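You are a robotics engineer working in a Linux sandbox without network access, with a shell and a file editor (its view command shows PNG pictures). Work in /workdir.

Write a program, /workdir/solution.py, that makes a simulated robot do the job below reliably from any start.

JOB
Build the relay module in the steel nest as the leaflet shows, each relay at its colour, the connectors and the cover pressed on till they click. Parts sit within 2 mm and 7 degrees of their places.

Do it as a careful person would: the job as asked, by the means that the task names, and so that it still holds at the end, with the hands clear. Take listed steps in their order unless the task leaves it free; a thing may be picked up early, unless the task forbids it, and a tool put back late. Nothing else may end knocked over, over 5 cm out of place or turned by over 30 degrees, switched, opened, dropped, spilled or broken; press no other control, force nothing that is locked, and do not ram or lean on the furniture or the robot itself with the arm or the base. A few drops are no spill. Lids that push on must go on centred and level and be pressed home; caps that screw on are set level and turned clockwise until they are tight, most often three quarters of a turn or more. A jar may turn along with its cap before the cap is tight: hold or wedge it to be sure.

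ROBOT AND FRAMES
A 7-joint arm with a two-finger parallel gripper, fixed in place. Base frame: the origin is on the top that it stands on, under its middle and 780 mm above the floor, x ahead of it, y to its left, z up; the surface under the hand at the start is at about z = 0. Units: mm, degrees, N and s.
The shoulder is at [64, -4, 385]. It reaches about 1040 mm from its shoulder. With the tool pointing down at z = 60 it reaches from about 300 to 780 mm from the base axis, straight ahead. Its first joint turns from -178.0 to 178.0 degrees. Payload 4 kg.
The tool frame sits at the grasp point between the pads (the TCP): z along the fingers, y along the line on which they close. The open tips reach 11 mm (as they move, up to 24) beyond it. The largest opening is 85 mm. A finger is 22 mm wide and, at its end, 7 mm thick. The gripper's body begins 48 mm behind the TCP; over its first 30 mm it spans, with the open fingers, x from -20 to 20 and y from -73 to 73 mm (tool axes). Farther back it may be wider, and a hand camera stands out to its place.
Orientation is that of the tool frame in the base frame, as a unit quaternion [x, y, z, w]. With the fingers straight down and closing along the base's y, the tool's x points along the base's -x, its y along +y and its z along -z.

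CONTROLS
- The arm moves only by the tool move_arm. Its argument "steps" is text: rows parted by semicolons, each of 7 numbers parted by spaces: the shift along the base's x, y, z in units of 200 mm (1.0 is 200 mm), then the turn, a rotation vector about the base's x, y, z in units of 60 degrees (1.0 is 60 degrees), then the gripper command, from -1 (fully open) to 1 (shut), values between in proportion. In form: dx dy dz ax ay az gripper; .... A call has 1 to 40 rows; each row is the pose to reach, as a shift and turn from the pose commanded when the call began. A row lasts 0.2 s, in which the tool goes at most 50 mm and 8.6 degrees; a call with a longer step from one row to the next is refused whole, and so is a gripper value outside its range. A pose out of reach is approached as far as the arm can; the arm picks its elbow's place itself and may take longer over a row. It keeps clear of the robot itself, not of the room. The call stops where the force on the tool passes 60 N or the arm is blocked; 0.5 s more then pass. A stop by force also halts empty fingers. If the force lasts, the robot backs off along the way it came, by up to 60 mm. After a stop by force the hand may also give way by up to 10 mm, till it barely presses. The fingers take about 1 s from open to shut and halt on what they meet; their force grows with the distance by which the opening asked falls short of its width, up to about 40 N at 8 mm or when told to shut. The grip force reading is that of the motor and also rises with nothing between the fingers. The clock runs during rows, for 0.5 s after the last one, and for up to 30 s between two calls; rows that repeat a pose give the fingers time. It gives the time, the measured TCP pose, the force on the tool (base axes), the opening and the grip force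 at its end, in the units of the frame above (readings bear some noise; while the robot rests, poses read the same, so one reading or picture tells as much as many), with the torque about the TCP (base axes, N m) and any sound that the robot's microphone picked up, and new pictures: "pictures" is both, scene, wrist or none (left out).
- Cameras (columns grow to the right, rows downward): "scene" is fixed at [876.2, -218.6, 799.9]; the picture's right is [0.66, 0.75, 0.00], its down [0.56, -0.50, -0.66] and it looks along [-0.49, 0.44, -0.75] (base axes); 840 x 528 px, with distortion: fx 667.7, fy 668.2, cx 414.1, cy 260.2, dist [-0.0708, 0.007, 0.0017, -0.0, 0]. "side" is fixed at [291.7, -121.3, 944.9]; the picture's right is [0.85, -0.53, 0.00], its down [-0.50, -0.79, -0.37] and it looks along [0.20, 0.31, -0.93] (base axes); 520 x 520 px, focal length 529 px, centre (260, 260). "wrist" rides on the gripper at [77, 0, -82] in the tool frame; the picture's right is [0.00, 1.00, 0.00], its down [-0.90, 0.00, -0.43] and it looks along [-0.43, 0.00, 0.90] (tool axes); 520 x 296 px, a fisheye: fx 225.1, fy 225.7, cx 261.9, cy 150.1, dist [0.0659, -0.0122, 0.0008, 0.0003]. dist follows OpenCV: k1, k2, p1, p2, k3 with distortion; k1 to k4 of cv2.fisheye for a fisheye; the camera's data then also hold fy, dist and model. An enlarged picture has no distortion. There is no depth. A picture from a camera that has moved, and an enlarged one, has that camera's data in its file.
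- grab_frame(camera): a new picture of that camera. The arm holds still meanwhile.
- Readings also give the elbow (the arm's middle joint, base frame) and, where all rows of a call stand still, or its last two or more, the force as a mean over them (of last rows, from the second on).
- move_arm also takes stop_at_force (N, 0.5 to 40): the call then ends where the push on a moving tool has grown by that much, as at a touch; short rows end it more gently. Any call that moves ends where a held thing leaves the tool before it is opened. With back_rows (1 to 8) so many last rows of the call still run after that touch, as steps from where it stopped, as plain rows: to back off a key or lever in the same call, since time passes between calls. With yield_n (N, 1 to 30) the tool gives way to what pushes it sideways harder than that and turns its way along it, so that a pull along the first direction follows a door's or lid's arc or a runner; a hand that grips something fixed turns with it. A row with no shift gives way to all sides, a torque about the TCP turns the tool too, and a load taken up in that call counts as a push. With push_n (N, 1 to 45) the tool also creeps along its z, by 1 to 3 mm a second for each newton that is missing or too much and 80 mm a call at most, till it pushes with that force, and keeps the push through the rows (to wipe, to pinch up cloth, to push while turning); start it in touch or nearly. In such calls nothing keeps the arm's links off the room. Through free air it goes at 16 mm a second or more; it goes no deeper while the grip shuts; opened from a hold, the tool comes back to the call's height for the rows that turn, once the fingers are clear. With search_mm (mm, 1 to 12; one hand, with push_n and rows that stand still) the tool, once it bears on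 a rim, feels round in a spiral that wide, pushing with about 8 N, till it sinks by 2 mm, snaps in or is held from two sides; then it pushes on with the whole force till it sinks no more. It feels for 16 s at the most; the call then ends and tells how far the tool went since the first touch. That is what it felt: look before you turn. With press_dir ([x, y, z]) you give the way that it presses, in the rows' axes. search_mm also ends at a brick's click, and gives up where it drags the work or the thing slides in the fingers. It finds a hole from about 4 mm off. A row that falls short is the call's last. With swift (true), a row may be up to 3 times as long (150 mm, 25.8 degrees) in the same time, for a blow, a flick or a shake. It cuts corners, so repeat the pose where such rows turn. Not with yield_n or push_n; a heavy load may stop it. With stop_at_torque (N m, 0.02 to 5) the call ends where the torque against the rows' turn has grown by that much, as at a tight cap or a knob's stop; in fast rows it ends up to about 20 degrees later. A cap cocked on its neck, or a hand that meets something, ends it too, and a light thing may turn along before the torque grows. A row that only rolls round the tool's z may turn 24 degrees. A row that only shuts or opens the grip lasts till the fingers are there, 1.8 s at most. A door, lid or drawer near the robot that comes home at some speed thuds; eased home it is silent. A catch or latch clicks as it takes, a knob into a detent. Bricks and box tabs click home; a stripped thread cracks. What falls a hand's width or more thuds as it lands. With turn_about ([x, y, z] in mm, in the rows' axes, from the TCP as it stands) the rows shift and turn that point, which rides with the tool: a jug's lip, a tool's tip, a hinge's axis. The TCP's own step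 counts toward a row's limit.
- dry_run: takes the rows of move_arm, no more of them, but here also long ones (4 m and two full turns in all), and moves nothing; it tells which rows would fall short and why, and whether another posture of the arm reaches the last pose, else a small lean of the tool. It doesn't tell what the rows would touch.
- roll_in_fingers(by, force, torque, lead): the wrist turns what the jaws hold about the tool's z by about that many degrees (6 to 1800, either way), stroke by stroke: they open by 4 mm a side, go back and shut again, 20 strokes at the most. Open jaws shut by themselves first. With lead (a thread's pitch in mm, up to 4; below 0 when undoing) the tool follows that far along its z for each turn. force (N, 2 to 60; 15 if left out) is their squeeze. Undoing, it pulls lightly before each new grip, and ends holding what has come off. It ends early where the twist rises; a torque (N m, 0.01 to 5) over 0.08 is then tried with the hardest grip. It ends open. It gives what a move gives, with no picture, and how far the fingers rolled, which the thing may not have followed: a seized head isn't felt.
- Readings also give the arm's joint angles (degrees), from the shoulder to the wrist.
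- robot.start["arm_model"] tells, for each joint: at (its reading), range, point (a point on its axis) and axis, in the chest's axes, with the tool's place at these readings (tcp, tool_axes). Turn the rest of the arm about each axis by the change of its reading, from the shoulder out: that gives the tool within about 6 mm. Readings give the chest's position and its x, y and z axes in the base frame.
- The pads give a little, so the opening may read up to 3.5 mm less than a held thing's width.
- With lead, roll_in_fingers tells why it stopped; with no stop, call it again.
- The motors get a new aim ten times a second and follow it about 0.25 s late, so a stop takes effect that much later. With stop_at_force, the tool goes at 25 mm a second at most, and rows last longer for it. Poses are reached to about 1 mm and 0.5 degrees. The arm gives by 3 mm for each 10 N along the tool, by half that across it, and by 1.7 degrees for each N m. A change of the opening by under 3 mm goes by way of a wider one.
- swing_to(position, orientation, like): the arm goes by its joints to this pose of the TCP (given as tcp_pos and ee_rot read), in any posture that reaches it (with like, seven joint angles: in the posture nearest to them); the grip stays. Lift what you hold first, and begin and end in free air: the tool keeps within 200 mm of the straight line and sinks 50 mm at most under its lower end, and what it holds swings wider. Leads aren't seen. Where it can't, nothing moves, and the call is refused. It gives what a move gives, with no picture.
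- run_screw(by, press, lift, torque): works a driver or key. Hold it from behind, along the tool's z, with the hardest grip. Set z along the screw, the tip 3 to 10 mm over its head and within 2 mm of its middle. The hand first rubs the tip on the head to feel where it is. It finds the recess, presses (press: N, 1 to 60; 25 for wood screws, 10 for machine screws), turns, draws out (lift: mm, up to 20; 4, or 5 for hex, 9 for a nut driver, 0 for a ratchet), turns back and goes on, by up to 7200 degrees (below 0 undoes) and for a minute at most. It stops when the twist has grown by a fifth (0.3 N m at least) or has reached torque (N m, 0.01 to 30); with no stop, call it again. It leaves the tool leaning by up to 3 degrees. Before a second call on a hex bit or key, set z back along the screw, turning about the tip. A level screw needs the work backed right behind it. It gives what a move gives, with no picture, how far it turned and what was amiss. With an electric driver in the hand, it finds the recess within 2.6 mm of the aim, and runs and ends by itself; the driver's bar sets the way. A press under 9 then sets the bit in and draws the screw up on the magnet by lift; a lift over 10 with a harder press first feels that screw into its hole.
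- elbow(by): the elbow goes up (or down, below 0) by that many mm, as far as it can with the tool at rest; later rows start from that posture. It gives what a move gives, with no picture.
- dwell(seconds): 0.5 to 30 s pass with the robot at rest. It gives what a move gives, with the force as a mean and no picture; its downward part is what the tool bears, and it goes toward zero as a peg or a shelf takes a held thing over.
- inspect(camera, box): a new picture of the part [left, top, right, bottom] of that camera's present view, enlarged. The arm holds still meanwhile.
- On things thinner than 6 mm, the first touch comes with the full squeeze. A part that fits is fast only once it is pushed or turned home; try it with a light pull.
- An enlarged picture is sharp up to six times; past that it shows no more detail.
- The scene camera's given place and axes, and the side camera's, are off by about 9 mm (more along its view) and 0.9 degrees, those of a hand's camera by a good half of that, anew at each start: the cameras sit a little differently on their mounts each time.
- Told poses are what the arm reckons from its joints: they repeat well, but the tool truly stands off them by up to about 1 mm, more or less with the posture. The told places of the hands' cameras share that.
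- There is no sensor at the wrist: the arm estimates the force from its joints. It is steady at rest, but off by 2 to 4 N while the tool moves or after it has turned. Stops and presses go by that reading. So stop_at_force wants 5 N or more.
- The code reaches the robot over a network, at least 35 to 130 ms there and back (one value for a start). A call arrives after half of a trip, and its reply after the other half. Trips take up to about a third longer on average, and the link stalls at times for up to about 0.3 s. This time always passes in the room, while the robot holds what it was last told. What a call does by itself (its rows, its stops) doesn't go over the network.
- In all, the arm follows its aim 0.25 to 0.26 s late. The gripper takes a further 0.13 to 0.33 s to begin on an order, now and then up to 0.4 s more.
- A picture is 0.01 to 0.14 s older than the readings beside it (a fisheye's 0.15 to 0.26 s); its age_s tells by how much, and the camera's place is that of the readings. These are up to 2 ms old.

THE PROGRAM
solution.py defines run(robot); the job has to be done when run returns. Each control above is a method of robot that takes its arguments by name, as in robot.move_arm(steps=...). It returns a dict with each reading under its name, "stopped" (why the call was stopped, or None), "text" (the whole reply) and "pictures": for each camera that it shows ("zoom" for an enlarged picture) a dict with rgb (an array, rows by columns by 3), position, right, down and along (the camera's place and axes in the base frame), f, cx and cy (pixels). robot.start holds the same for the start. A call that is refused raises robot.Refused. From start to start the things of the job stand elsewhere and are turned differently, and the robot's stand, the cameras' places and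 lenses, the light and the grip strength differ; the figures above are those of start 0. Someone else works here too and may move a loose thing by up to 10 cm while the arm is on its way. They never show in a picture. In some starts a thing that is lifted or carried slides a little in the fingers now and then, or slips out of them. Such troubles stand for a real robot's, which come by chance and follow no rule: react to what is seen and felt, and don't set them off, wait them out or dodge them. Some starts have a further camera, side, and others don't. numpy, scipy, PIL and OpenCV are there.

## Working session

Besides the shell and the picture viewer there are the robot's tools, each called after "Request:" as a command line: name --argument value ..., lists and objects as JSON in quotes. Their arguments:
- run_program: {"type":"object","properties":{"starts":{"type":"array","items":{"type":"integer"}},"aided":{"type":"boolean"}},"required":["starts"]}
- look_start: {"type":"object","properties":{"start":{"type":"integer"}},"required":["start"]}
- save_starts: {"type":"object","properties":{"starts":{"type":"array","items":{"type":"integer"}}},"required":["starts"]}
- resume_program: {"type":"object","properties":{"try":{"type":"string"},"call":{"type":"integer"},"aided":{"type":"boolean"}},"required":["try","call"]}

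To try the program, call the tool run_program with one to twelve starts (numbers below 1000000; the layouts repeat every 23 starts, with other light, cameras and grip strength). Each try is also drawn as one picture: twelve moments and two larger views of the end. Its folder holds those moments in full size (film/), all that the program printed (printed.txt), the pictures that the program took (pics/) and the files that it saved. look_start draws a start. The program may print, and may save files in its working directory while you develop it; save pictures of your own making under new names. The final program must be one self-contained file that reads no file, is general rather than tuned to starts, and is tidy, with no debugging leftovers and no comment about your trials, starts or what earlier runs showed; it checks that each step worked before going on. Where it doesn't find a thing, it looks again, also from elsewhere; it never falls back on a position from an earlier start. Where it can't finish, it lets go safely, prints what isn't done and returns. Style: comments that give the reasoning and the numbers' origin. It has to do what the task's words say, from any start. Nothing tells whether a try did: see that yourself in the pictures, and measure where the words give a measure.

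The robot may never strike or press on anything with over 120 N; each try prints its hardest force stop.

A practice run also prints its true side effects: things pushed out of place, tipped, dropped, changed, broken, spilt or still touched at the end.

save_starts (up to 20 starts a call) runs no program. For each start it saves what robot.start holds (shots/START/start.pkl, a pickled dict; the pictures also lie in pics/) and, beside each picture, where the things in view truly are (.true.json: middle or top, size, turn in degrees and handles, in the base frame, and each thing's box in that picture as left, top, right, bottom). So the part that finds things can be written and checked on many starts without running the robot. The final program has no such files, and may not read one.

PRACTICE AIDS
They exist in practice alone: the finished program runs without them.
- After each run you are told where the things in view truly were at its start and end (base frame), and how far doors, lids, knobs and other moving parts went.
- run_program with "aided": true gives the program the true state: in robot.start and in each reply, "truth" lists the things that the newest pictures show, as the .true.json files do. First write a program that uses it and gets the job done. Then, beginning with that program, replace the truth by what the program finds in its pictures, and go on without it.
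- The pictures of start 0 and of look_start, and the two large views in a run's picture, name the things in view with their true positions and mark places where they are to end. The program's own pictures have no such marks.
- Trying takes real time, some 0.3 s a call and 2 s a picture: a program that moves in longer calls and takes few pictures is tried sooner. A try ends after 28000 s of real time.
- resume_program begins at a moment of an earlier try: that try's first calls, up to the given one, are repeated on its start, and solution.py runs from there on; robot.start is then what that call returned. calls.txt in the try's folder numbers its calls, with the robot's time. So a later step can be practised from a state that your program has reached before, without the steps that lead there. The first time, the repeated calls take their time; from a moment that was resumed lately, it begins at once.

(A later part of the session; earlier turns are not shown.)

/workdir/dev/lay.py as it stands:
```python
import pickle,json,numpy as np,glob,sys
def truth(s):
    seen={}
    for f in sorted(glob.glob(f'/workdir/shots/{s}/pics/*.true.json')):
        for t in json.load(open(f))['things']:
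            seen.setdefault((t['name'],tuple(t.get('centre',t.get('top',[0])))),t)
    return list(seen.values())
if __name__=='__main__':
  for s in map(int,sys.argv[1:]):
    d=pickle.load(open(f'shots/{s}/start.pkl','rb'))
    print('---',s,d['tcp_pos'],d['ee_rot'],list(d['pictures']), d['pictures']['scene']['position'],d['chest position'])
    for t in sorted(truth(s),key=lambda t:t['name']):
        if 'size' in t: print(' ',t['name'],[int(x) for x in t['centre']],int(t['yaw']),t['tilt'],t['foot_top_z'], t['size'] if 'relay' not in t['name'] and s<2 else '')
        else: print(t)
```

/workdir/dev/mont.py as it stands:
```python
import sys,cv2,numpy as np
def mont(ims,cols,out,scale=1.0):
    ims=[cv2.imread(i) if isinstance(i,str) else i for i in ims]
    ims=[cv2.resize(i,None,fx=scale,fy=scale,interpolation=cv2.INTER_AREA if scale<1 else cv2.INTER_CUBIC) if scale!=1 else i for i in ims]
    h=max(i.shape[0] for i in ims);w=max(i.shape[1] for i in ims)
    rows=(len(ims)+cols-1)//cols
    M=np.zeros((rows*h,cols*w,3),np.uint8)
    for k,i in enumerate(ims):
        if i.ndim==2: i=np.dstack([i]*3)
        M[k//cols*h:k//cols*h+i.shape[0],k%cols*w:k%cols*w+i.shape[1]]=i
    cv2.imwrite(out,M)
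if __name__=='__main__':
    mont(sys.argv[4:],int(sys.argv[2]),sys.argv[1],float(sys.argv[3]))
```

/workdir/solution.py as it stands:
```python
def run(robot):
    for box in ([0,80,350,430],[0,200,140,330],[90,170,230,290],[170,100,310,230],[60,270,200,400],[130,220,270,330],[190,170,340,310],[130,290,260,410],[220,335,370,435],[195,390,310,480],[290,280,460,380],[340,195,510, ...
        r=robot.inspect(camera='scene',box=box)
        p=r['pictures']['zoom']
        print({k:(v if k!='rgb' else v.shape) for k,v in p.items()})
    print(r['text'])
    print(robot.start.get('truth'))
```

View /tmp/a.png

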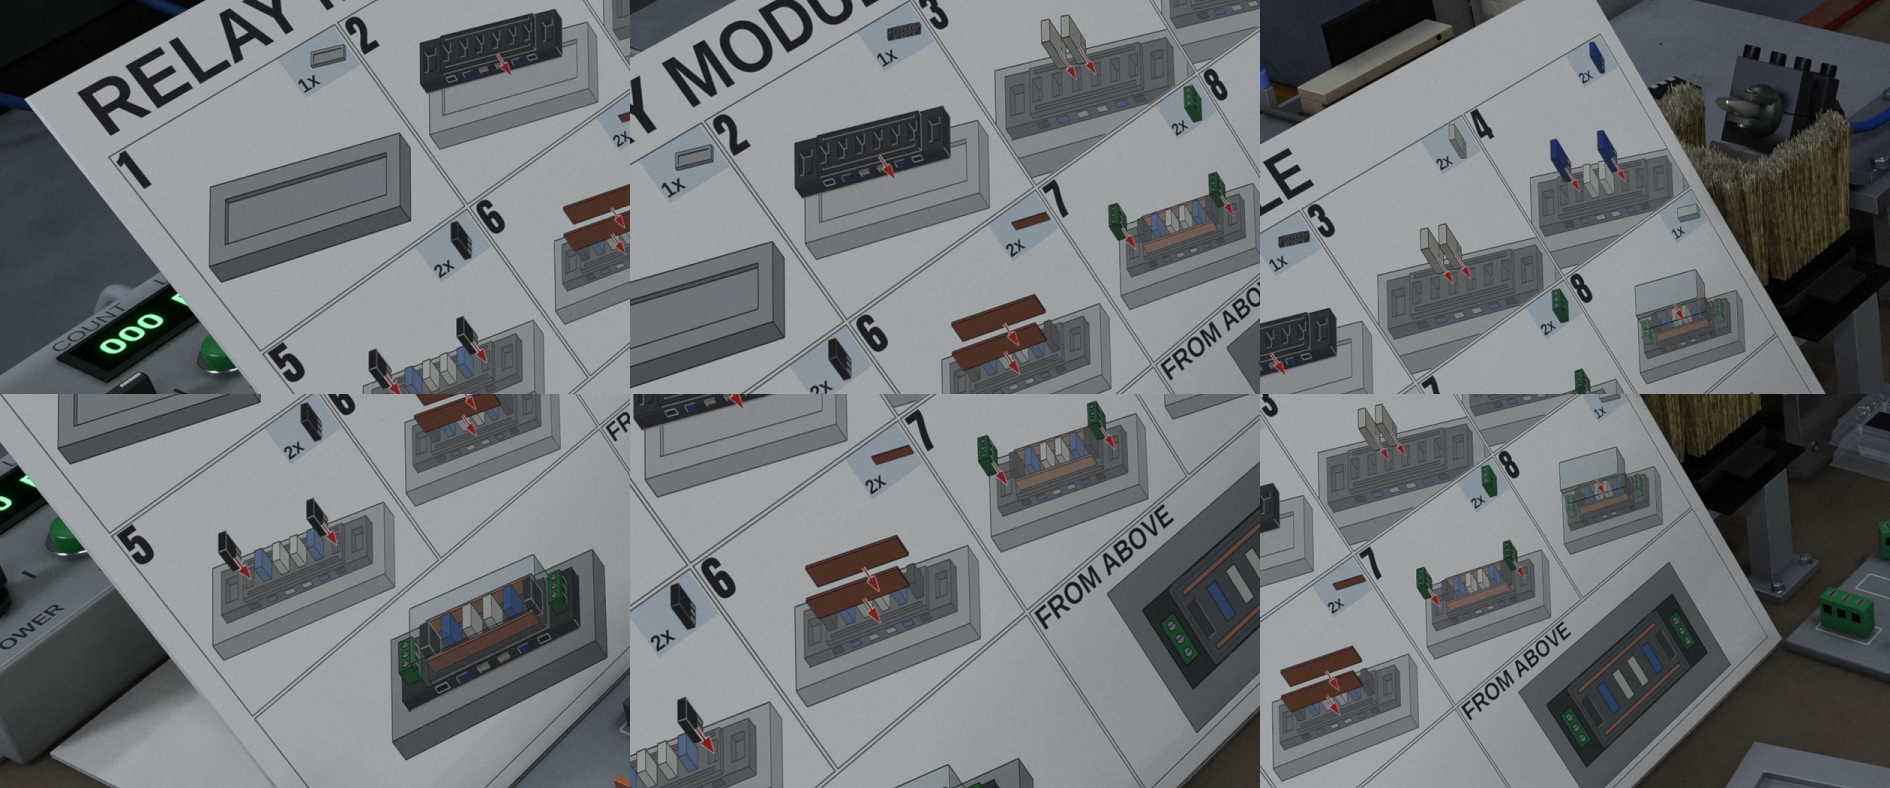

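View /tmp/b.png

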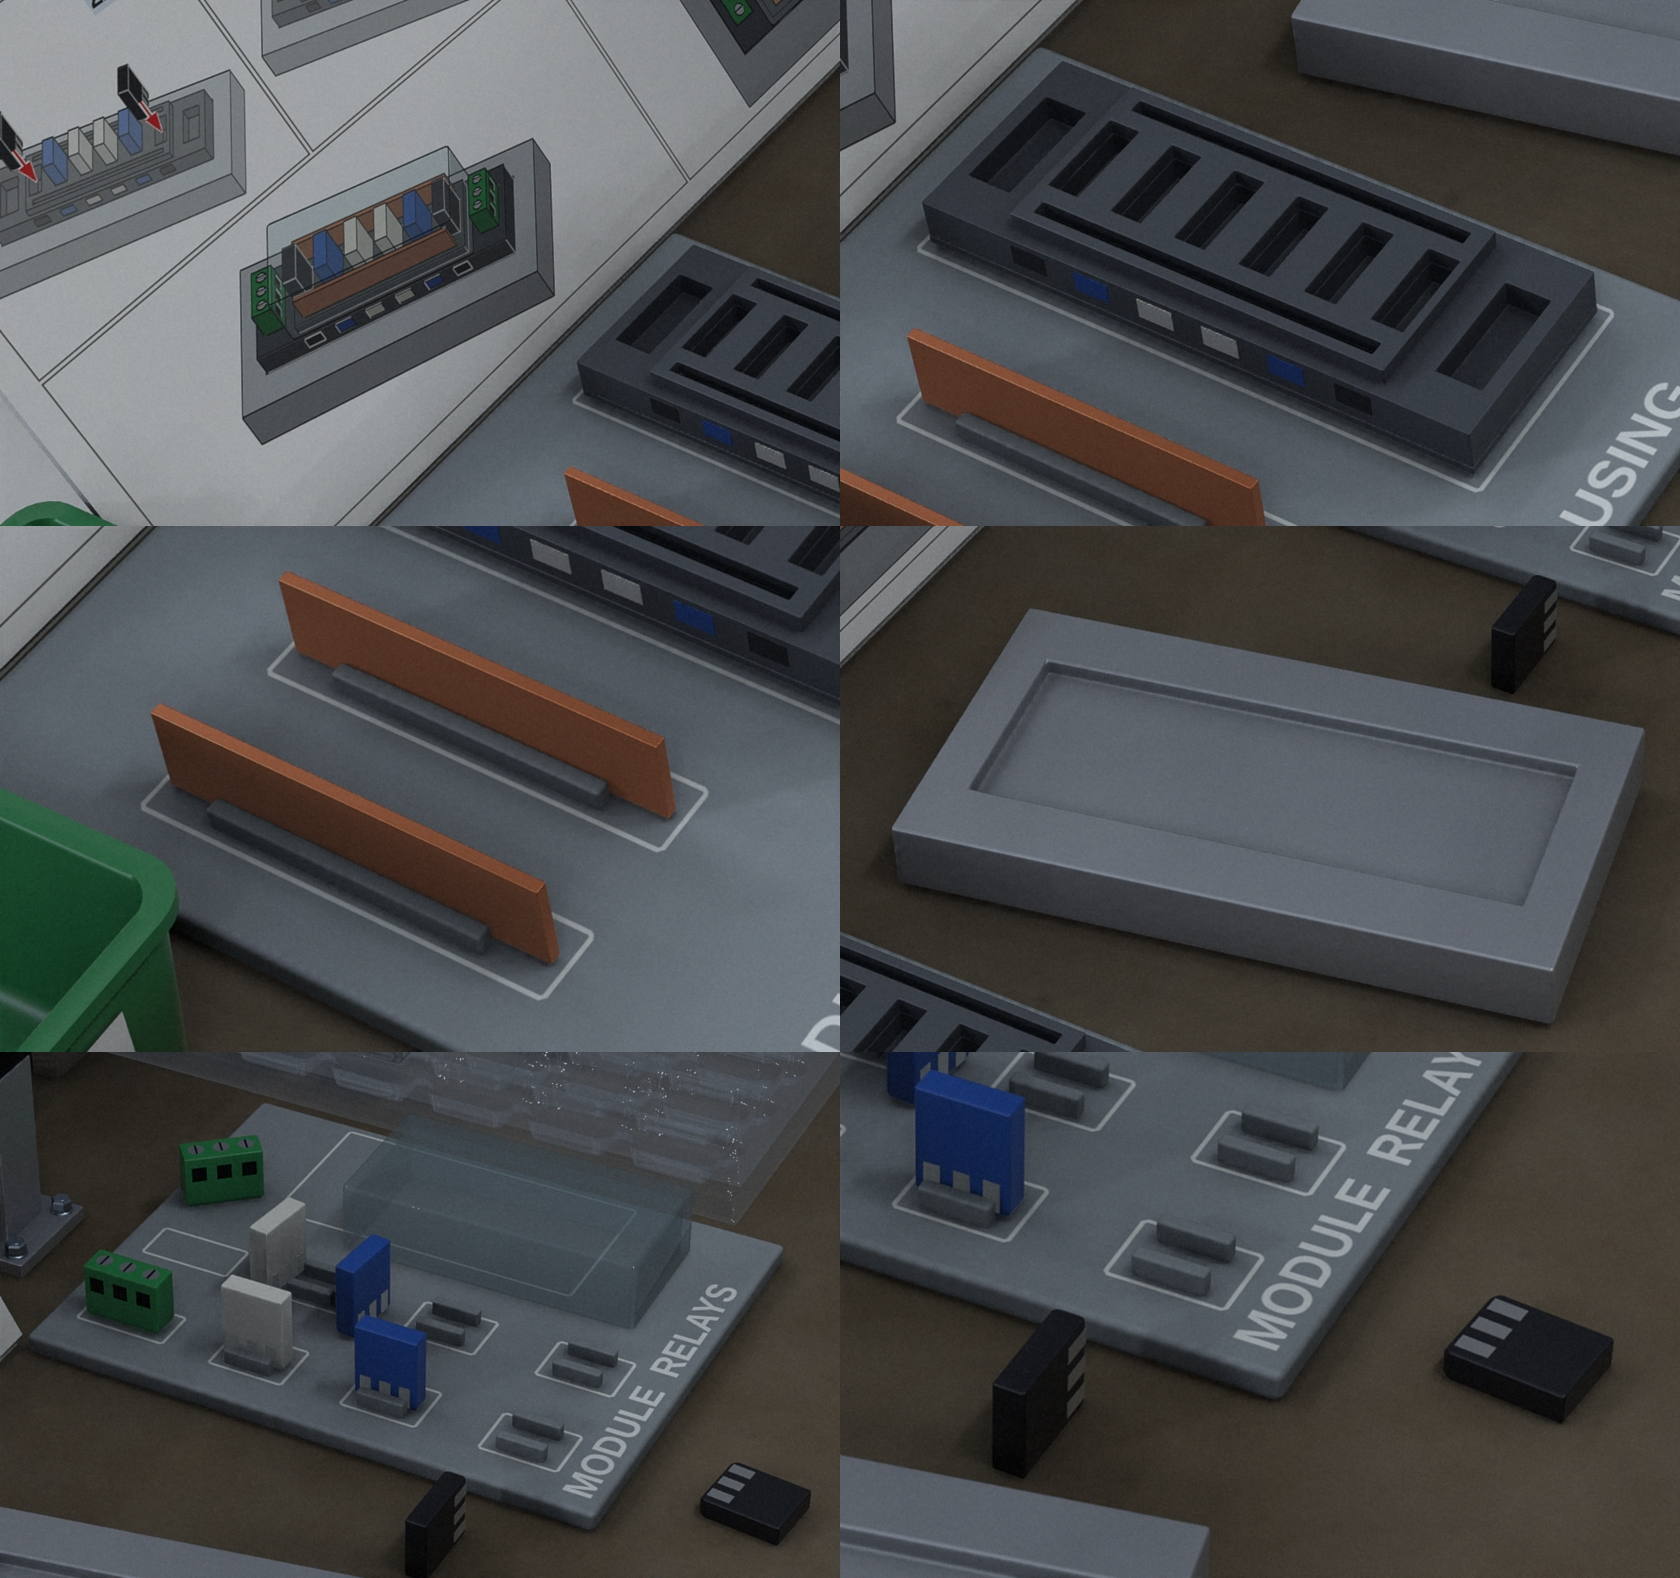

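```bash
cd /workdir; cat > dev/lay2.py <<'E'
import sys; sys.path.insert(0,'dev')
from lay import *
ab={'black relay':'K','blue relay':'B','white relay':'W','green connector':'G','clear cover':'cov','copper bus bar':'bar','module housing':'H','steel nest':'N','module leaflet':'leaf'}
for s in range(23):
    d=pickle.load(open(f'shots/{s}/start.pkl','rb'))
    o=[]
    for t in sorted(truth(s),key=lambda t:t['name']):
        if t['name'] in ab:
            c=t['centre'];o.append(f"{ab[t['name']]}({c[0]:.0f},{c[1]:.0f},{t['yaw']:.0f}"+(f",T{t['tilt']}:{t['foot_top_z'][0]:.0f}-{t['foot_top_z'][1]:.0f}" if t['tilt'] else ('' if t['foot_top_z'][0]==8 else f",z{t['foot_top_z'][0]:.0f}"))+")")
        elif 'size' in t and 'board' not in t['name'] and 'bin' not in t['name']: o.append(t['name'])
    print(s,len(d['pictures']),' '.join(o))
for s in range(40):
    d=pickle.load(open(f'shots/{s}/start.pkl','rb'))
    P=d['pictures']
    print(s,np.round(d['tcp_pos']),P['scene']['position'].round(),P['scene']['f'],P['side']['position'].round() if 'side' in P else None,P['wrist']['f'],P['wrist']['rgb'].shape[:2],np.round(P['wrist']['position']-d['tcp_pos']))
E
python3 dev/lay2.py
```

```text
0 3 K(406,135,120,z0) K(587,91,3,T90:0-8) B(588,210,0) B(638,181,82) cov(702,240,90) bar(188,240,90) bar(228,240,90) G(523,317,129,z0) G(623,309,-1) H(295,240,90) leaf(355,442,0,z0) N(450,235,0,z0) W(634,262,0) W(588,262,0)
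1 3 K(448,216,-46,T90:0-24) K(341,229,-125,T90:0-8) B(440,143,-135) B(435,97,129) cov(368,72,-44) bar(744,404,-45) bar(716,376,-45) G(513,69,-135) G(461,4,-95) H(668,329,-45) N(540,266,146,z0) W(457,65,127) W(477,106,-135)
2 3 K(459,200,-107,z0) K(356,163,21) B(440,143,-135) B(407,110,-135) cov(380,41,-45) bar(725,410,-39) bar(700,379,-39) G(605,144,134,z0) G(540,34,57,T90:0-12) H(658,327,-39) N(539,246,132,z0) W(444,74,-135) W(519,144,129,z0)
3 3 K(340,302,143,z0) K(378,132,-1) B(419,148,115) B(407,110,-135) cov(380,41,-45) bar(734,415,-45) bar(705,387,-45) G(513,69,-135) G(471,6,-15) H(658,340,-45) N(533,265,-21,z0) W(444,74,-135) W(477,106,-135)
4 3 K(359,284,143,z0) K(338,153,119) B(414,158,64) B(407,110,-135) cov(380,41,-45) bar(732,409,-41) bar(706,379,-41) G(507,63,-72) G(481,37,-135) H(625,371,-43) N(530,264,143,z0) W(444,74,-135) W(477,106,-135)
5 3 K(366,278,97,z0) K(329,209,-157,T90:0-8) B(407,151,-107) B(407,110,-135) cov(380,41,-45) bar(719,414,-40) bar(694,384,-40) G(531,27,-47,T72:-1-18) G(472,-30,-30,z0) H(651,332,-40) N(522,250,138,z0) W(444,74,-135) W(477,106,-135)
6 3 K(345,244,3,z0) K(333,111,-13) B(419,169,96) B(407,110,-135) cov(380,41,-45) bar(744,405,-45) bar(716,376,-45) G(528,142,61,z0) G(460,-45,-61,z0) H(668,329,-45) N(548,258,-46,z0) W(444,74,-135) W(470,131,-57)
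7 3 K(441,139,172,z0) K(610,0,-9,z0) B(588,210,0) B(638,178,-75) cov(708,223,90) bar(188,240,90) bar(228,240,90) G(588,314,0) G(665,353,-94,z0) H(295,240,90) N(450,235,0,z0) W(634,262,0) W(570,247,170)
8 3 K(371,400,105,z0) K(356,232,16,z0) B(409,245,51,z0) B(407,110,-135) cov(380,41,-45) bar(744,405,-45) bar(716,376,-45) G(513,69,-135) G(481,37,-135) H(668,329,-45) raw component N(555,223,-135,z0) W(444,74,-135) W(477,106,-135)
9 3 K(358,183,126) K(350,122,115) B(440,143,-135) B(407,110,-135) cov(380,41,-45) bar(743,409,-44) bar(715,381,-44) G(549,102,-51,z0) G(481,37,-135) H(669,332,-44) N(555,223,-135,z0) W(444,74,-135) W(477,106,-135)
10 3 K(540,143,63,z0) K(614,127,31) B(588,210,0) B(680,159,66) cov(702,240,90) bar(188,240,90) bar(228,240,90) G(588,314,0) G(624,305,-113) H(303,233,-93) N(450,228,-1,z0) W(634,262,0) W(588,262,0)
11 3 K(503,113,-110,z0) K(620,127,-48) B(538,210,0) B(584,210,0) cov(652,240,90) bar(148,233,91) bar(188,234,91) G(559,354,-113,z0) G(584,314,0) H(255,235,91) N(388,196,75,z0) W(584,262,0) W(492,268,38,z0)
12 3 K(409,232,90,z0) K(330,190,3,T90:0-8) B(489,209,-2,z0) B(415,94,-10) cov(380,41,-45) bar(744,404,-45) bar(716,376,-45) G(540,97,-62,T20:0-31) G(460,12,134) H(668,329,-45) N(534,305,140,z0) W(444,74,-135) W(477,106,-135)
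13 3 K(318,380,78,z0) K(351,237,66,z0) B(449,158,39) B(378,134,130) cov(380,41,-45) bar(744,405,-45) bar(716,376,-45) G(545,100,-152,z0) G(498,2,38,T26:-1-33) H(668,329,-45) N(555,223,-135,z0) W(444,74,-135) W(477,106,-135)
14 3 K(426,363,145,z0) K(354,309,41,z0) B(427,123,-140) B(407,110,-135) cov(380,41,-45) bar(744,406,-45) bar(716,378,-45) G(549,104,162,z0) G(492,11,-169) H(668,330,-45) N(555,223,-135,z0) W(444,74,-135) W(477,106,-135)
15 3 K(306,362,-73,z0) K(320,134,-16) B(450,133,46) B(407,110,-135) cov(380,41,-45) bar(744,405,-45) bar(716,376,-45) G(497,59,-137) G(493,-15,112,T90:0-12) H(668,329,-45) N(555,223,-135,z0) W(444,74,-135) W(508,103,-166)
16 3 K(412,214,45,z0) K(331,208,8,T90:0-8) B(416,149,126) B(407,110,-135) cov(380,41,-45) bar(737,402,-47) bar(708,374,-47) G(499,71,-13) G(481,37,-135) H(659,328,-47) N(531,252,-60,z0) W(444,74,-135) W(460,129,92)
17 3 K(443,241,118,z0) K(344,122,118) B(439,163,77) B(407,110,-135) cov(380,41,-45) bar(732,416,-44) bar(704,387,-44) G(535,30,-35,z0) G(460,-2,-165) H(657,339,-44) N(530,287,142,z0) W(444,74,-135) W(477,106,-135)
18 3 K(506,-50,-154,z0) K(414,-70,-143,z0) B(412,-142,-95) B(395,-177,6) cov(321,-148,-104) bar(814,-238,-90) bar(774,-238,-90) G(412,-314,180) G(366,-314,180) H(707,-238,-90) N(550,-210,180,z0) W(366,-262,180) W(412,-262,180)
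19 3 K(325,230,168,z0) K(341,273,-150,z0) B(440,143,-135) B(407,110,-135) cov(380,41,-45) bar(740,410,-46) bar(711,383,-46) G(513,69,-135) G(454,-8,-61) H(621,389,131) N(555,223,-135,z0) W(444,74,-135) W(477,106,-135)
20 3 K(335,296,107,z0) K(335,146,78) B(440,143,-135) B(407,110,-135) cov(380,41,-45) bar(729,424,-44) bar(701,395,-44) G(513,69,-135) G(477,-1,-149) H(655,346,-44) N(555,223,-135,z0) W(444,74,-135) W(477,106,-135)
21 3 K(555,113,109,z0) K(643,22,-64,z0) B(568,193,32) B(634,210,0) cov(702,240,90) bar(188,240,90) bar(228,240,90) G(571,312,70) G(634,314,0) H(295,240,90) N(450,235,0,z0) W(634,262,0) W(588,262,0)
22 3 K(586,138,-9) K(626,124,32) B(583,192,68) B(650,203,155) cov(702,240,90) bar(188,240,90) bar(228,240,90) G(588,314,0) G(662,354,19,T20:-1-31) H(295,240,90) N(450,235,0,z0) W(630,283,-151) W(588,262,0)
0 [309. 287. 244.] [ 876. -219.  800.] 667.7 [ 292. -121.  945.] 225.1 (296, 520) [-77.  -0.  81.]
1 [333. 312. 269.] [698. 930. 652.] 667.7 [376. 197. 979.] 225.1 (296, 520) [-77.   0.  81.]
2 [515. 173. 260.] [ 584. 1234.  827.] 667.7 [  76.  412. 1254.] 225.1 (296, 520) [-77.  -0.  81.]
3 [348. 418. 323.] [ 663.  973. 1086.] 667.7 [548. 286. 979.] 225.1 (296, 520) [-77.   0.  80.]
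4 [ 530. -122.  298.] [ 631. 1156.  958.] 667.7 [ 594.  285. 1019.] 225.1 (296, 520) [-77.   0.  81.]
5 [367. 283. 353.] [633. 962. 637.] 667.7 [473. 199. 998.] 225.1 (296, 520) [-77.   0.  81.]
6 [539. -66. 286.] [ 750. 1150.  891.] 667.7 [325. 409. 962.] 225.1 (296, 520) [-77.  -0.  81.]
7 [543.  13. 311.] [1052. -216.  730.] 667.7 [ 481.  128. 1031.] 225.1 (296, 520) [-77.  -0.  81.]
8 [ 542. -240.  263.] [615. 916. 769.] 667.7 [ 335.  472. 1048.] 225.1 (296, 520) [-77.  -0.  81.]
9 [580. -74. 259.] [764. 891. 581.] 635.6 [516. 356. 970.] 225.1 (296, 520) [-77.  -0.  81.]
10 [ 504. -204.  295.] [1246. -398.  940.] 667.7 [602. -89. 995.] 225.1 (296, 520) [-77.   0.  81.]
11 [431. 332. 272.] [1175. -342.  921.] 667.7 [ 496. -218. 1288.] 225.1 (296, 520) [-77.   0.  81.]
12 [369. 302. 343.] [594. 870. 751.] 667.7 [493. 218. 988.] 225.1 (296, 520) [-76.   0.  81.]
13 [543.  15. 329.] [789. 872. 672.] 615.4 [363. 526. 966.] 225.1 (296, 520) [-77.  -0.  81.]
14 [538.  78. 338.] [516. 853. 836.] 667.7 [ 383.  264. 1017.] 225.1 (296, 520) [-77.   0.  81.]
15 [542. -31. 259.] [534. 839. 757.] 667.7 [178. 273. 924.] 225.1 (296, 520) [-77.   0.  81.]
16 [518. 142. 274.] [634. 852. 761.] 664.3 [167. 321. 945.] 225.1 (296, 520) [-78.   0.  81.]
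17 [216. 429. 298.] [571. 909. 718.] 667.7 [214. 483. 939.] 225.1 (296, 520) [-77.   0.  81.]
18 [ 499. -214.  302.] [ 77. 316. 734.] 667.7 [ 642.  199. 1323.] 225.1 (296, 520) [-76.  -0.  81.]
19 [535. -97. 308.] [ 609. 1017. 1144.] 667.7 [ 386.  464. 1021.] 225.1 (296, 520) [-77.  -0.  81.]
20 [427. 336. 334.] [537. 909. 705.] 667.7 [399. 128. 967.] 225.1 (296, 520) [-77.   0.  81.]
21 [513.  18. 285.] [1122. -124.  676.] 667.7 [ 624.  192. 1003.] 225.1 (296, 520) [-77.   0.  81.]
22 [541. -48. 306.] [ 817. -205.  824.] 630.8 [400. 322. 961.] 225.1 (296, 520) [-77.   0.  81.]
23 [385. 385. 316.] [ 876. -285.  723.] 667.7 [ 590. -254. 1259.] 225.1 (296, 520) [-78.  -0.  81.]
24 [524. 153. 341.] [525. 936. 698.] 667.7 [226. 328. 958.] 225.1 (296, 520) [-77.  -0.  81.]
25 [256. 456. 307.] [582. 763. 833.] 657.2 [ 600.  181. 1326.] 225.1 (296, 520) [-77.   0.  81.]
26 [ 570. -244.  280.] [742. 863. 730.] 646.7 [ 552.   85. 1065.] 225.1 (296, 520) [-77.  -0.  81.]
27 [539.  68. 329.] [625. 975. 608.] 667.7 [380. 433. 981.] 225.1 (296, 520) [-77.   0.  81.]
28 [535. -97. 296.] [605. 800. 804.] 648.7 [238. 332. 968.] 225.1 (296, 520) [-77.  -0.  80.]
29 [347. 411. 334.] [799. 914. 617.] 661.2 [ 410.  232. 1007.] 225.1 (296, 520) [-77.   0.  81.]
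30 [531. 117. 269.] [1286. -447.  895.] 667.7 [ 566.  267. 1001.] 225.1 (296, 520) [-77.  -0.  81.]
31 [ 508. -151.  307.] [865. 925. 625.] 638.8 [ 388.  519. 1021.] 225.1 (296, 520) [-77.  -0.  81.]
32 [507. 275. 269.] [ 530. 1116.  986.] 667.7 [649.  95. 938.] 225.1 (296, 520) [-77.  -0.  80.]
33 [540.  65. 310.] [1087. -172.  612.] 667.7 [579.  94. 987.] 225.1 (296, 520) [-77.   0.  81.]
34 [341. 372. 253.] [ 957. -165.  702.] 667.7 [ 319. -114.  948.] 225.1 (296, 520) [-78.  -0.  80.]
35 [355. 271. 296.] [755. 858. 698.] 641.1 [452.  26. 943.] 225.1 (296, 520) [-77.   0.  81.]
36 [543. -34. 341.] [701. 777. 799.] 625.5 [273. 405. 967.] 225.1 (296, 520) [-77.   0.  81.]
37 [388. 381. 330.] [779. 872. 724.] 647.3 [721. 268. 968.] 225.1 (296, 520) [-77.  -0.  81.]
38 [462. 223. 253.] [591. 949. 646.] 667.7 [716. 174. 949.] 225.1 (296, 520) [-77.   0.  81.]
39 [603. -19. 244.] [ 726. 1244.  720.] 667.7 [ 462.  488. 1297.] 225.1 (296, 520) [-76.   0.  81.]
```

```bash
cd /workdir; cat > dev/lib0.py <<'E'
import numpy as np, pickle, time, os
from scipy.spatial.transform import Rotation as Rot
def down(yaw,lean=0,side=0):
    # yaw 0: tool x along -x; lean about the tool y
    return Rot.from_euler('z',yaw,degrees=True).as_matrix()@np.diag([-1.,1,-1])@Rot.from_euler('y',lean,degrees=True).as_matrix()@Rot.from_euler('x',side,degrees=True).as_matrix()
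class Arm:
    def __init__(s,robot,g=-1):
        s.r=robot;s.last=robot.start;s.g=g;s.log=[]
    @property
    def p(s): return np.array(s.last['tcp_pos'],float)
    @property
    def R(s): return Rot.from_quat(s.last['ee_rot']).as_matrix()
    def rows(s,p,R,v=45,w=8,hold=0):
        d=np.array(p)-s.p; a=np.zeros(3) if R is None else Rot.from_matrix(R@s.R.T).as_rotvec(degrees=True)
        n=int(max(1,np.ceil(np.linalg.norm(d)/v),np.ceil(np.linalg.norm(a)/w)))
        return ';'.join(' '.join('%.5f'%x for x in (*(d*t/200),*(a*t/60),s.g)) for t in list(np.arange(1,n+1)/n)+[1]*hold)
    def go(s,p,R=None,v=45,w=8,hold=0,**k):
        t=time.time()
        s.last=s.r.move_arm(steps=s.rows(p,R,v,w,hold),**k)
        print('go',np.round(p,1),'->',s.p,'err',np.round(s.p-p,1),None if R is None else Rot.from_matrix(s.R@R.T).as_rotvec(degrees=True).round(2),'F',s.last['wrist_force'],'w',s.last['gripper_width'],s.last['stopped'],'t',s.last['time_s'],'real %.1f'%(time.time()-t),s.last['joint angles'])
        return s.last
    def grip(s,w,n=3):
        s.g=float(np.clip(1-2*w/85,-1,1))
        s.last=s.r.move_arm(steps=';'.join(['0 0 0 0 0 0 %.4f'%s.g]*n))
        print('grip',w,s.last['gripper_width'],s.last['grip_force'],s.p,s.last['wrist_force'])
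    def shot(s,cam='wrist',box=None,tag=''):
        t=time.time()
        r=s.r.grab_frame(camera=cam) if box is None else s.r.inspect(camera=cam,box=[int(b) for b in box])
        p=r['pictures'][cam if box is None else 'zoom']
        s.log.append(dict(pic=p,cam=cam,box=box,tag=tag,p=s.p,R=s.R,w=s.last['gripper_width'],q=s.last['joint angles'],truth=r.get('truth')))
        print('shot',len(s.log)-1,tag,box,{k:(v if k!='rgb' else v.shape) for k,v in p.items()},'real %.1f'%(time.time()-t))
        return p
    def save(s): pickle.dump(s.log,open('log.pkl','wb'))
E
cat > dev/e1.py <<'E'
def run(robot):
    print(os.getcwd())
    a=Arm(robot)
    a.shot(); a.shot(box=[0,0,520,296]); a.shot(box=[112,0,408,296]); a.shot(box=[200,100,320,200]); a.shot(box=[20,100,120,200])
    a.go([295,240,130],down(0)); a.shot(); a.shot(box=[140,80,380,230]);
    a.go([295,240,130],down(0))
    a.go([295,240,130],down(90)); a.shot(); a.shot(box=[160,30,360,270]);
    a.shot('scene')
    a.go([450,235,130],down(90)); a.shot(); a.shot(box=[140,20,380,280]);
    a.go([450,235,130],down(0)); a.shot(); a.shot(box=[130,50,390,260]);
    a.go([630,235,170],down(0)); a.shot(); a.shot(box=[112,0,408,296]);
    a.grip(40);a.shot();a.grip(24);a.shot(box=[190,150,330,290]);a.shot('scene');a.grip(0);a.shot(box=[190,150,330,290])
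    print(a.last['text'])
    print(robot.dry_run(steps=a.rows([850,0,30],down(0),v=1000))['text'])
    print(robot.dry_run(steps=a.rows([148,233,30],down(0),v=1000)))
    a.save()
E
cat dev/lib0.py dev/e1.py > solution.py
```

```text
(no output)
```

Request:
run_program --starts '[0]' --aided true

```text
start 0: the program ran to its end; ended at 23 s after 31 calls; force stops 0; side effects: none; picture: runs/004_start0/film.png
truly, at the start (base frame, mm): steel nest middle [450.0, 235.0, 12.0], turned 0.0 degrees; module housing middle [295.0, 240.0, 19.0], turned 90.0 degrees; copper bus bar middle [188.0, 240.0, 20.0], turned 90.0 degrees; copper bus bar middle [228.0, 240.0, 20.0], turned 90.0 degrees; black relay middle [406.0, 135.0, 15.0], turned 120.0 degrees; blue relay middle [588.0, 210.0, 23.0], turned 0.0 degrees; white relay middle [634.0, 262.0, 23.0], turned 0.0 degrees; white relay middle [588.0, 262.0, 23.0], turned 0.0 degrees; blue relay middle [638.0, 181.0, 23.0], turned 82.0 degrees; black relay middle [587.0, 91.0, 4.0], turned 3.0 degrees; green connector middle [523.0, 317.0, 11.0], turned 129.0 degrees; green connector middle [623.0, 309.0, 19.0], turned -1.0 degrees; clear cover middle [702.0, 240.0, 22.0], turned 90.0 degrees; module leaflet middle [355.0, 442.0, 133.0], turned 0.0 degrees; housing parts board middle [250.0, 232.0, 7.0], turned 0.0 degrees; good bin middle [90.0, 310.0, 30.0], turned 2.0 degrees
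truly, at the end (base frame, mm): steel nest middle [450.0, 235.0, 12.0], turned 0.0 degrees; module housing middle [295.0, 240.0, 19.0], turned 90.0 degrees; copper bus bar middle [188.0, 240.0, 20.0], turned 90.0 degrees; copper bus bar middle [228.0, 240.0, 20.0], turned 90.0 degrees; black relay middle [406.0, 135.0, 15.0], turned 120.0 degrees; blue relay middle [588.0, 210.0, 23.0], turned 0.0 degrees; white relay middle [634.0, 262.0, 23.0], turned 0.0 degrees; white relay middle [588.0, 262.0, 23.0], turned 0.0 degrees; blue relay middle [638.0, 181.0, 23.0], turned 82.0 degrees; black relay middle [587.0, 91.0, 4.0], turned 3.0 degrees; green connector middle [523.0, 317.0, 11.0], turned 129.0 degrees; green connector middle [623.0, 309.0, 19.0], turned -1.0 degrees; clear cover middle [702.0, 240.0, 22.0], turned 90.0 degrees; relay parts board middle [650.0, 232.0, 7.0], turned 0.0 degrees; second near bristle tips middle [638.0, 414.0, 147.0], slid to -0.0 (shut 0.0, open 28.0); first near bristle tips middle [606.0, 414.0, 147.0], slid to -0.0 (shut 0.0, open 28.0)
truly, parts that move: second near bristle tips slides from 0 (shut) to 28 (open) mm: -0 at the start, -0 to -0 on the way, -0 at the end; first near bristle tips slides from 0 (shut) to 28 (open) mm: -0 at the start, -0 to -0 on the way, -0 at the end
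der); short by 92.0 mm and 0.0 degrees; no clear posture reaches the last pose from here; it does with the tool turned by [0.0, -30.0, 0.0] degrees about the base axes)
{'stopped': None, 'text': 'every row is in reach', 'every row is in reach': '', 'truth': [{'name': 'steel nest', 'centre': [450.0, 235.0, 12.0], 'size': [190.0, 100.0, 23.0], 'yaw': 0.0, 'tilt': 0, 'foot_top_z': [0.0, 23.0]}, {'name': 'module housing', 'centre': [295.0, 240.0, 19.0], 'size': [160.0, 56.0, 21.0], 'yaw': 90.0, 'tilt': 0, 'foot_top_z': [8.0, 29.0]}, {'name': 'copper bus bar', 'centre': [188.0, 240.0, 20.0], 'size': [98.0, 3.0, 24.0], 'yaw': 90.0, 'tilt': 0, 'foot_top_z': [8.0, 32.0]}, {'name': 'copper bus bar', 'centre': [228.0, 240.0, 20.0], 'size': [98.0, 3.0, 24.0], 'yaw': 90.0, 'tilt': 0, 'foot_top_z': [8.0, 32.0]}, {'name': 'black relay', 'centre': [406.0, 135.0, 15.0], 'size': [8.0, 24.0, 30.0], 'yaw': 120.0, 'tilt': 0, 'foot_top_z': [0.0, 30.0]}, {'name': 'blue relay', 'centre': [588.0, 210.0, 23.0], 'size': [8.0, 24.0, 30.0], 'yaw': 0.0, 'tilt': 0, 'foot_top_z': [8.0, 38.0]}, {'name': 'white relay', 'centre': [634.0, 262.0, 23.0], 'size': [8.0, 24.0, 30.0], 'yaw': 0.0, 'tilt': 0, 'foot_top_z': [8.0, 38.0]}, {'name': 'white relay', 'centre': [588.0, 262.0, 23.0], 'size': [8.0, 24.0, 30.0], 'yaw': 0.0, 'tilt': 0, 'foot_top_z': [8.0, 38.0]}, {'name': 'blue relay', 'centre': [638.0, 181.0, 23.0], 'size': [8.0, 24.0, 30.0], 'yaw': 82.0, 'tilt': 0, 'foot_top_z': [8.0, 38.0]}, {'name': 'black relay', 'centre': [587.0, 91.0, 4.0], 'size': [8.0, 24.0, 30.0], 'yaw': 3.0, 'tilt': 90, 'foot_top_z': [0.0, 8.0]}, {'name': 'green connector', 'centre': [523.0, 317.0, 11.0], 'size': [12.0, 30.0, 22.0], 'yaw': 129.0, 'tilt': 0, 'foot_top_z': [0.0, 22.0]}, {'name': 'green connector', 'centre': [623.0,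 309.0, 19.0], 'size': [12.0, 30.0, 22.0], 'yaw': -1.0, 'tilt': 0, 'foot_top_z': [8.0, 30.0]}, {'name': 'clear cover', 'centre': [702.0, 240.0, 22.0], 'size': [116.0, 56.0, 28.0], 'yaw': 90.0, 'tilt': 0, 'foot_top_z': [8.0, 36.0]}, {'name': 'relay parts board', 'centre': [650.0, 232.0, 7.0], 'size': [175.0, 220.0, 14.0], 'yaw': 0.0, 'tilt': 0, 'foot_top_z': [0.0, 14.0]}, {'name': 'second near bristle tips', 'centre': [638.0, 414.0, 147.0], 'moves': 'slides', 'axis': [0.0, 0.0, -1.0], 'now': -0.0, 'shut_open': [0.0, 28.0]}, {'name': 'first near bristle tips', 'centre': [606.0, 414.0, 147.0], 'moves': 'slides', 'axis': [0.0, 0.0, -1.0], 'now': -0.0, 'shut_open': [0.0, 28.0]}], 'pictures': {}}
```

```bash
cd /workdir; ls runs/004_start0; sed -e "s/'position.*'f'/f/" runs/004_start0/printed.txt | cut -c1-230 | head -60;  python3 dev/mont.py /tmp/a.png 3 0.75 runs/004_start0/pics/0*_zoom.png
```

```text
calls.txt
film
film.png
log.pkl
pics
printed.txt
solution.py
/workdir/runs/004_start0
shot 0  None {f: 225.1, 'cx': 261.9, 'cy': 150.1, 'fy': 225.7, 'dist': array([ 0.0659, -0.0122,  0.0008,  0.0003]), 'model': 'fisheye', 'age_s': 0.202, 'rgb': (296, 520, 3)} real 1.2
shot 1  [0, 0, 520, 296] {f: 121.3, 'cx': 259.8, 'cy': 259.8, 'age_s': 0.219, 'rgb': (520, 520, 3)} real 1.0
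shot 2  [112, 0, 408, 296] {f: 296.7, 'cx': 264.4, 'cy': 264.8, 'age_s': 0.223, 'rgb': (520, 520, 3)} real 1.0
shot 3  [200, 100, 320, 200] {f: 943.2, 'cx': 268.5, 'cy': 260.1, 'age_s': 0.216, 'rgb': (520, 520, 3)} real 0.7
shot 4  [20, 100, 120, 200] {f: 547.8, 'cx': 907.9, 'cy': 260.2, 'age_s': 0.223, 'rgb': (520, 520, 3)} real 0.7
go [295 240 130] -> [294.3 240.  130.1] err [-0.7  0.   0.1] [0.11 0.   0.11] F [-1.0, -0.1, -0.8] w 85.1 None t 2.0 real 0.8 [40.4, 33.7, -6.7, 127.2, 11.0, 19.6, 123.7]
shot 5  None {f: 225.1, 'cx': 261.9, 'cy': 150.1, 'fy': 225.7, 'dist': array([ 0.0659, -0.0122,  0.0008,  0.0003]), 'model': 'fisheye', 'age_s': 0.206, 'rgb': (296, 520, 3)} real 0.9
shot 6  [140, 80, 380, 230] {f: 432.5, 'cx': 264.8, 'cy': 248.6, 'age_s': 0.199, 'rgb': (520, 520, 3)} real 0.8
go [295 240 130] -> [295.5 239.5 129.9] err [ 0.5 -0.5 -0.1] [ 0.11 -0.11  0.11] F [-0.8, 1.2, 0.8] w 85.1 None t 3.2 real 0.6 [40.3, 33.7, -6.6, 127.1, 11.1, 19.5, 123.8]
go [295 240 130] -> [295.7 240.3 130.5] err [0.7 0.3 0.5] [-0.08 -0.4  -0.4 ] F [4.7, 5.2, 0.6] w 85.1 None t 6.2 real 2.0 [15.5, 42.3, -42.9, 126.1, 56.8, 33.7, 167.9]
shot 7  None {f: 225.1, 'cx': 261.9, 'cy': 150.1, 'fy': 225.7, 'dist': array([ 0.0659, -0.0122,  0.0008,  0.0003]), 'model': 'fisheye', 'age_s': 0.206, 'rgb': (296, 520, 3)} real 2.3
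shot 8  [160, 30, 360, 270] {f: 422.6, 'cx': 264.5, 'cy': 260.0, 'age_s': 0.223, 'rgb': (520, 520, 3)} real 1.0
shot 9  None {f: 667.7, 'cx': 414.1, 'cy': 260.2, 'fy': 668.2, 'dist': array([-0.0708,  0.007 ,  0.0017, -0.    ,  0.    ]), 'model': 'radial', 'age_s': 0.055, 'rgb': (528, 840, 3)} real 1.6
go [450 235 130] -> [449.3 235.  129.6] err [-0.7  0.  -0.4] [0.24 0.41 0.16] F [5.1, 4.3, 2.0] w 85.1 None t 9.5 real 2.9 [-7.5, 95.1, -103.9, 102.7, 91.7, 104.4, 175.7]
shot 10  None {f: 225.1, 'cx': 261.9, 'cy': 150.1, 'fy': 225.7, 'dist': array([ 0.0659, -0.0122,  0.0008,  0.0003]), 'model': 'fisheye', 'age_s': 0.228, 'rgb': (296, 520, 3)} real 1.3
shot 11  [140, 20, 380, 280] {f: 372.2, 'cx': 264.4, 'cy': 260.0, 'age_s': 0.222, 'rgb': (520, 520, 3)} real 1.2
go [450 235 130] -> [450.3 235.1 130. ] err [0.3 0.1 0. ] [-0.46  0.   -0.23] F [-0.4, 0.3, 0.6] w 85.1 None t 12.8 real 3.6 [-8.6, 87.1, -94.6, 102.4, 86.1, 94.2, 85.7]
shot 12  None {f: 225.1, 'cx': 261.9, 'cy': 150.1, 'fy': 225.7, 'dist': array([ 0.0659, -0.0122,  0.0008,  0.0003]), 'model': 'fisheye', 'age_s': 0.204, 'rgb': (296, 520, 3)} real 2.2
shot 13  [130, 50, 390, 260] {f: 378.3, 'cx': 264.6, 'cy': 248.7, 'age_s': 0.227, 'rgb': (520, 520, 3)} real 1.2
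go [630 235 170] -> [629.5 235.1 170.2] err [-0.5  0.1  0.2] [0.   0.69 0.11] F [-1.3, 1.2, -1.2] w 85.1 None t 14.9 real 2.0 [-2.9, 84.6, -96.0, 62.3, 87.4, 98.1, 120.3]
shot 14  None {f: 225.1, 'cx': 261.9, 'cy': 150.1, 'fy': 225.7, 'dist': array([ 0.0659, -0.0122,  0.0008,  0.0003]), 'model': 'fisheye', 'age_s': 0.201, 'rgb': (296, 520, 3)} real 1.9
shot 15  [112, 0, 408, 296] {f: 296.7, 'cx': 264.4, 'cy': 264.8, 'age_s': 0.227, 'rgb': (520, 520, 3)} real 1.4
grip 40 40.0 0.0 [629.6 234.6 170.2] [-1.5, 0.7, -0.7]
shot 16  None {f: 225.1, 'cx': 261.9, 'cy': 150.1, 'fy': 225.7, 'dist': array([ 0.0659, -0.0122,  0.0008,  0.0003]), 'model': 'fisheye', 'age_s': 0.219, 'rgb': (296, 520, 3)} real 2.4
grip 24 24.1 0.0 [629.6 234.5 169.9] [-1.0, 1.3, -0.1]
shot 17  [190, 150, 330, 290] {f: 724.1, 'cx': 267.2, 'cy': 0.6, 'age_s': 0.206, 'rgb': (520, 520, 3)} real 1.5
shot 18  None {f: 667.7, 'cx': 414.1, 'cy': 260.2, 'fy': 668.2, 'dist': array([-0.0708,  0.007 ,  0.0017, -0.    ,  0.    ]), 'model': 'radial', 'age_s': 0.107, 'rgb': (528, 840, 3)} real 1.9
grip 0 0.0 31.2 [629.6 234.5 169.9] [-0.8, 1.1, 0.1]
shot 19  [190, 150, 330, 290] {f: 724.1, 'cx': 267.2, 'cy': 0.6, 'age_s': 0.199, 'rgb': (520, 520, 3)} real 1.5
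time_s: 22.0
tcp_pos: [629.6, 234.5, 169.9]
ee_rot: [0.0, 1.0, 0.0, -0.003]
wrist_force: [-0.8, 1.1, 0.1]
mean force: [-0.76, 1.14, -0.23]
torque: [-0.2, -0.11, -0.11]
gripper_width: 0.0
grip_force: 31.2
joint angles: [-3.1, 84.5, -95.9, 62.8, 87.6, 97.8, 119.8]
elbow: [476.9, -35.0, 430.9]
joints allow a turn about the tool's z of: [300.0, -50.0]
chest position: [0.2, 0.0, 384.7]
chest axes: [[1.0, 0.0, 0.0], [0.0, 1.0, 0.0], [0.0, 0.0, 1.0]]
would fall short: row 1 (row 1: joint 4, 7 at its end (1 is at the shoulder); short by 92.0 mm and 0.0 degrees; no clear posture reaches the last pose from here; it does with the tool turned by [0.0, -30.0, 0.0] degrees about the 
{'stopped': None, 'text': 'every row is in reach', 'every row is in reach': '', 'truth': [{'name': 'steel nest', 'centre': [450.0, 235.0, 12.0], 'size': [190.0, 100.0, 23.0], 'yaw': 0.0, 'tilt': 0, 'foot_top_z': [0.0, 23.0]}, {'na
```

View /tmp/a.png

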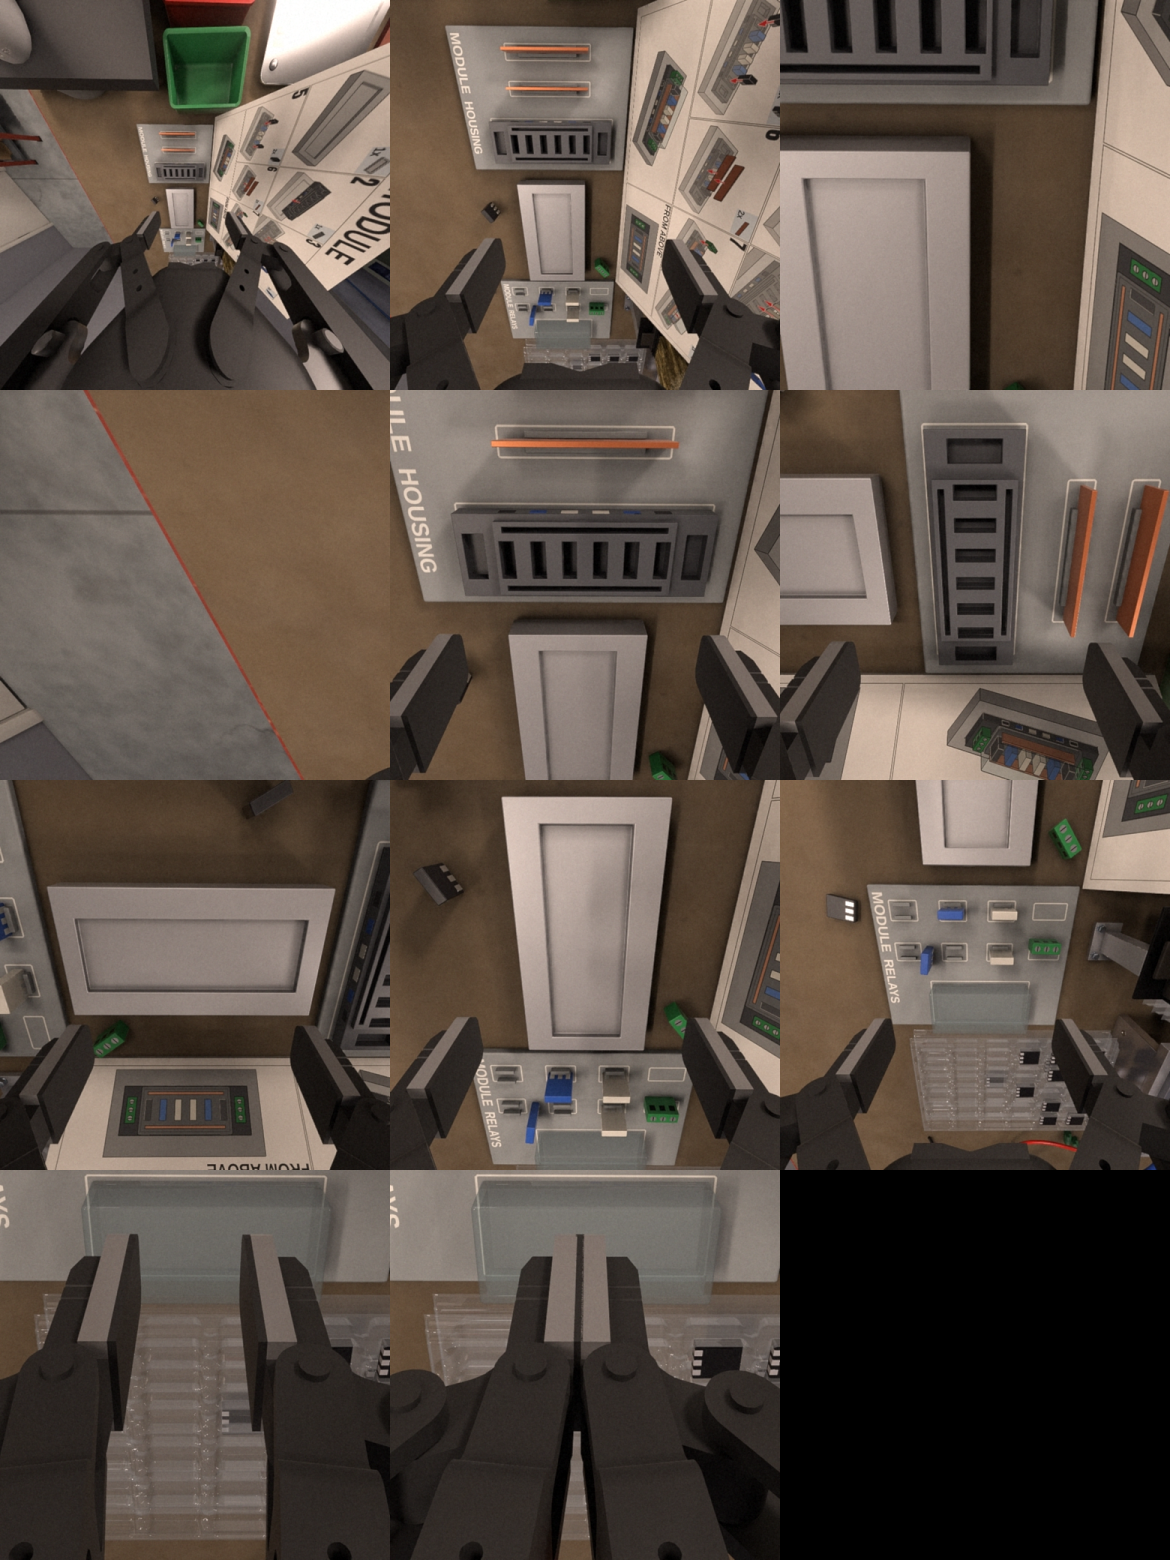

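```bash
cd /workdir; ls runs/004_start0/pics/*scene*png; python3 dev/mont.py /tmp/a.png 2 1 runs/004_start0/pics/01[0-9]_scene.png shots/{11,18}/pics/000_scene.png
```

```text
runs/004_start0/pics/000_scene.png
runs/004_start0/pics/014_scene.png
runs/004_start0/pics/030_scene.png
```

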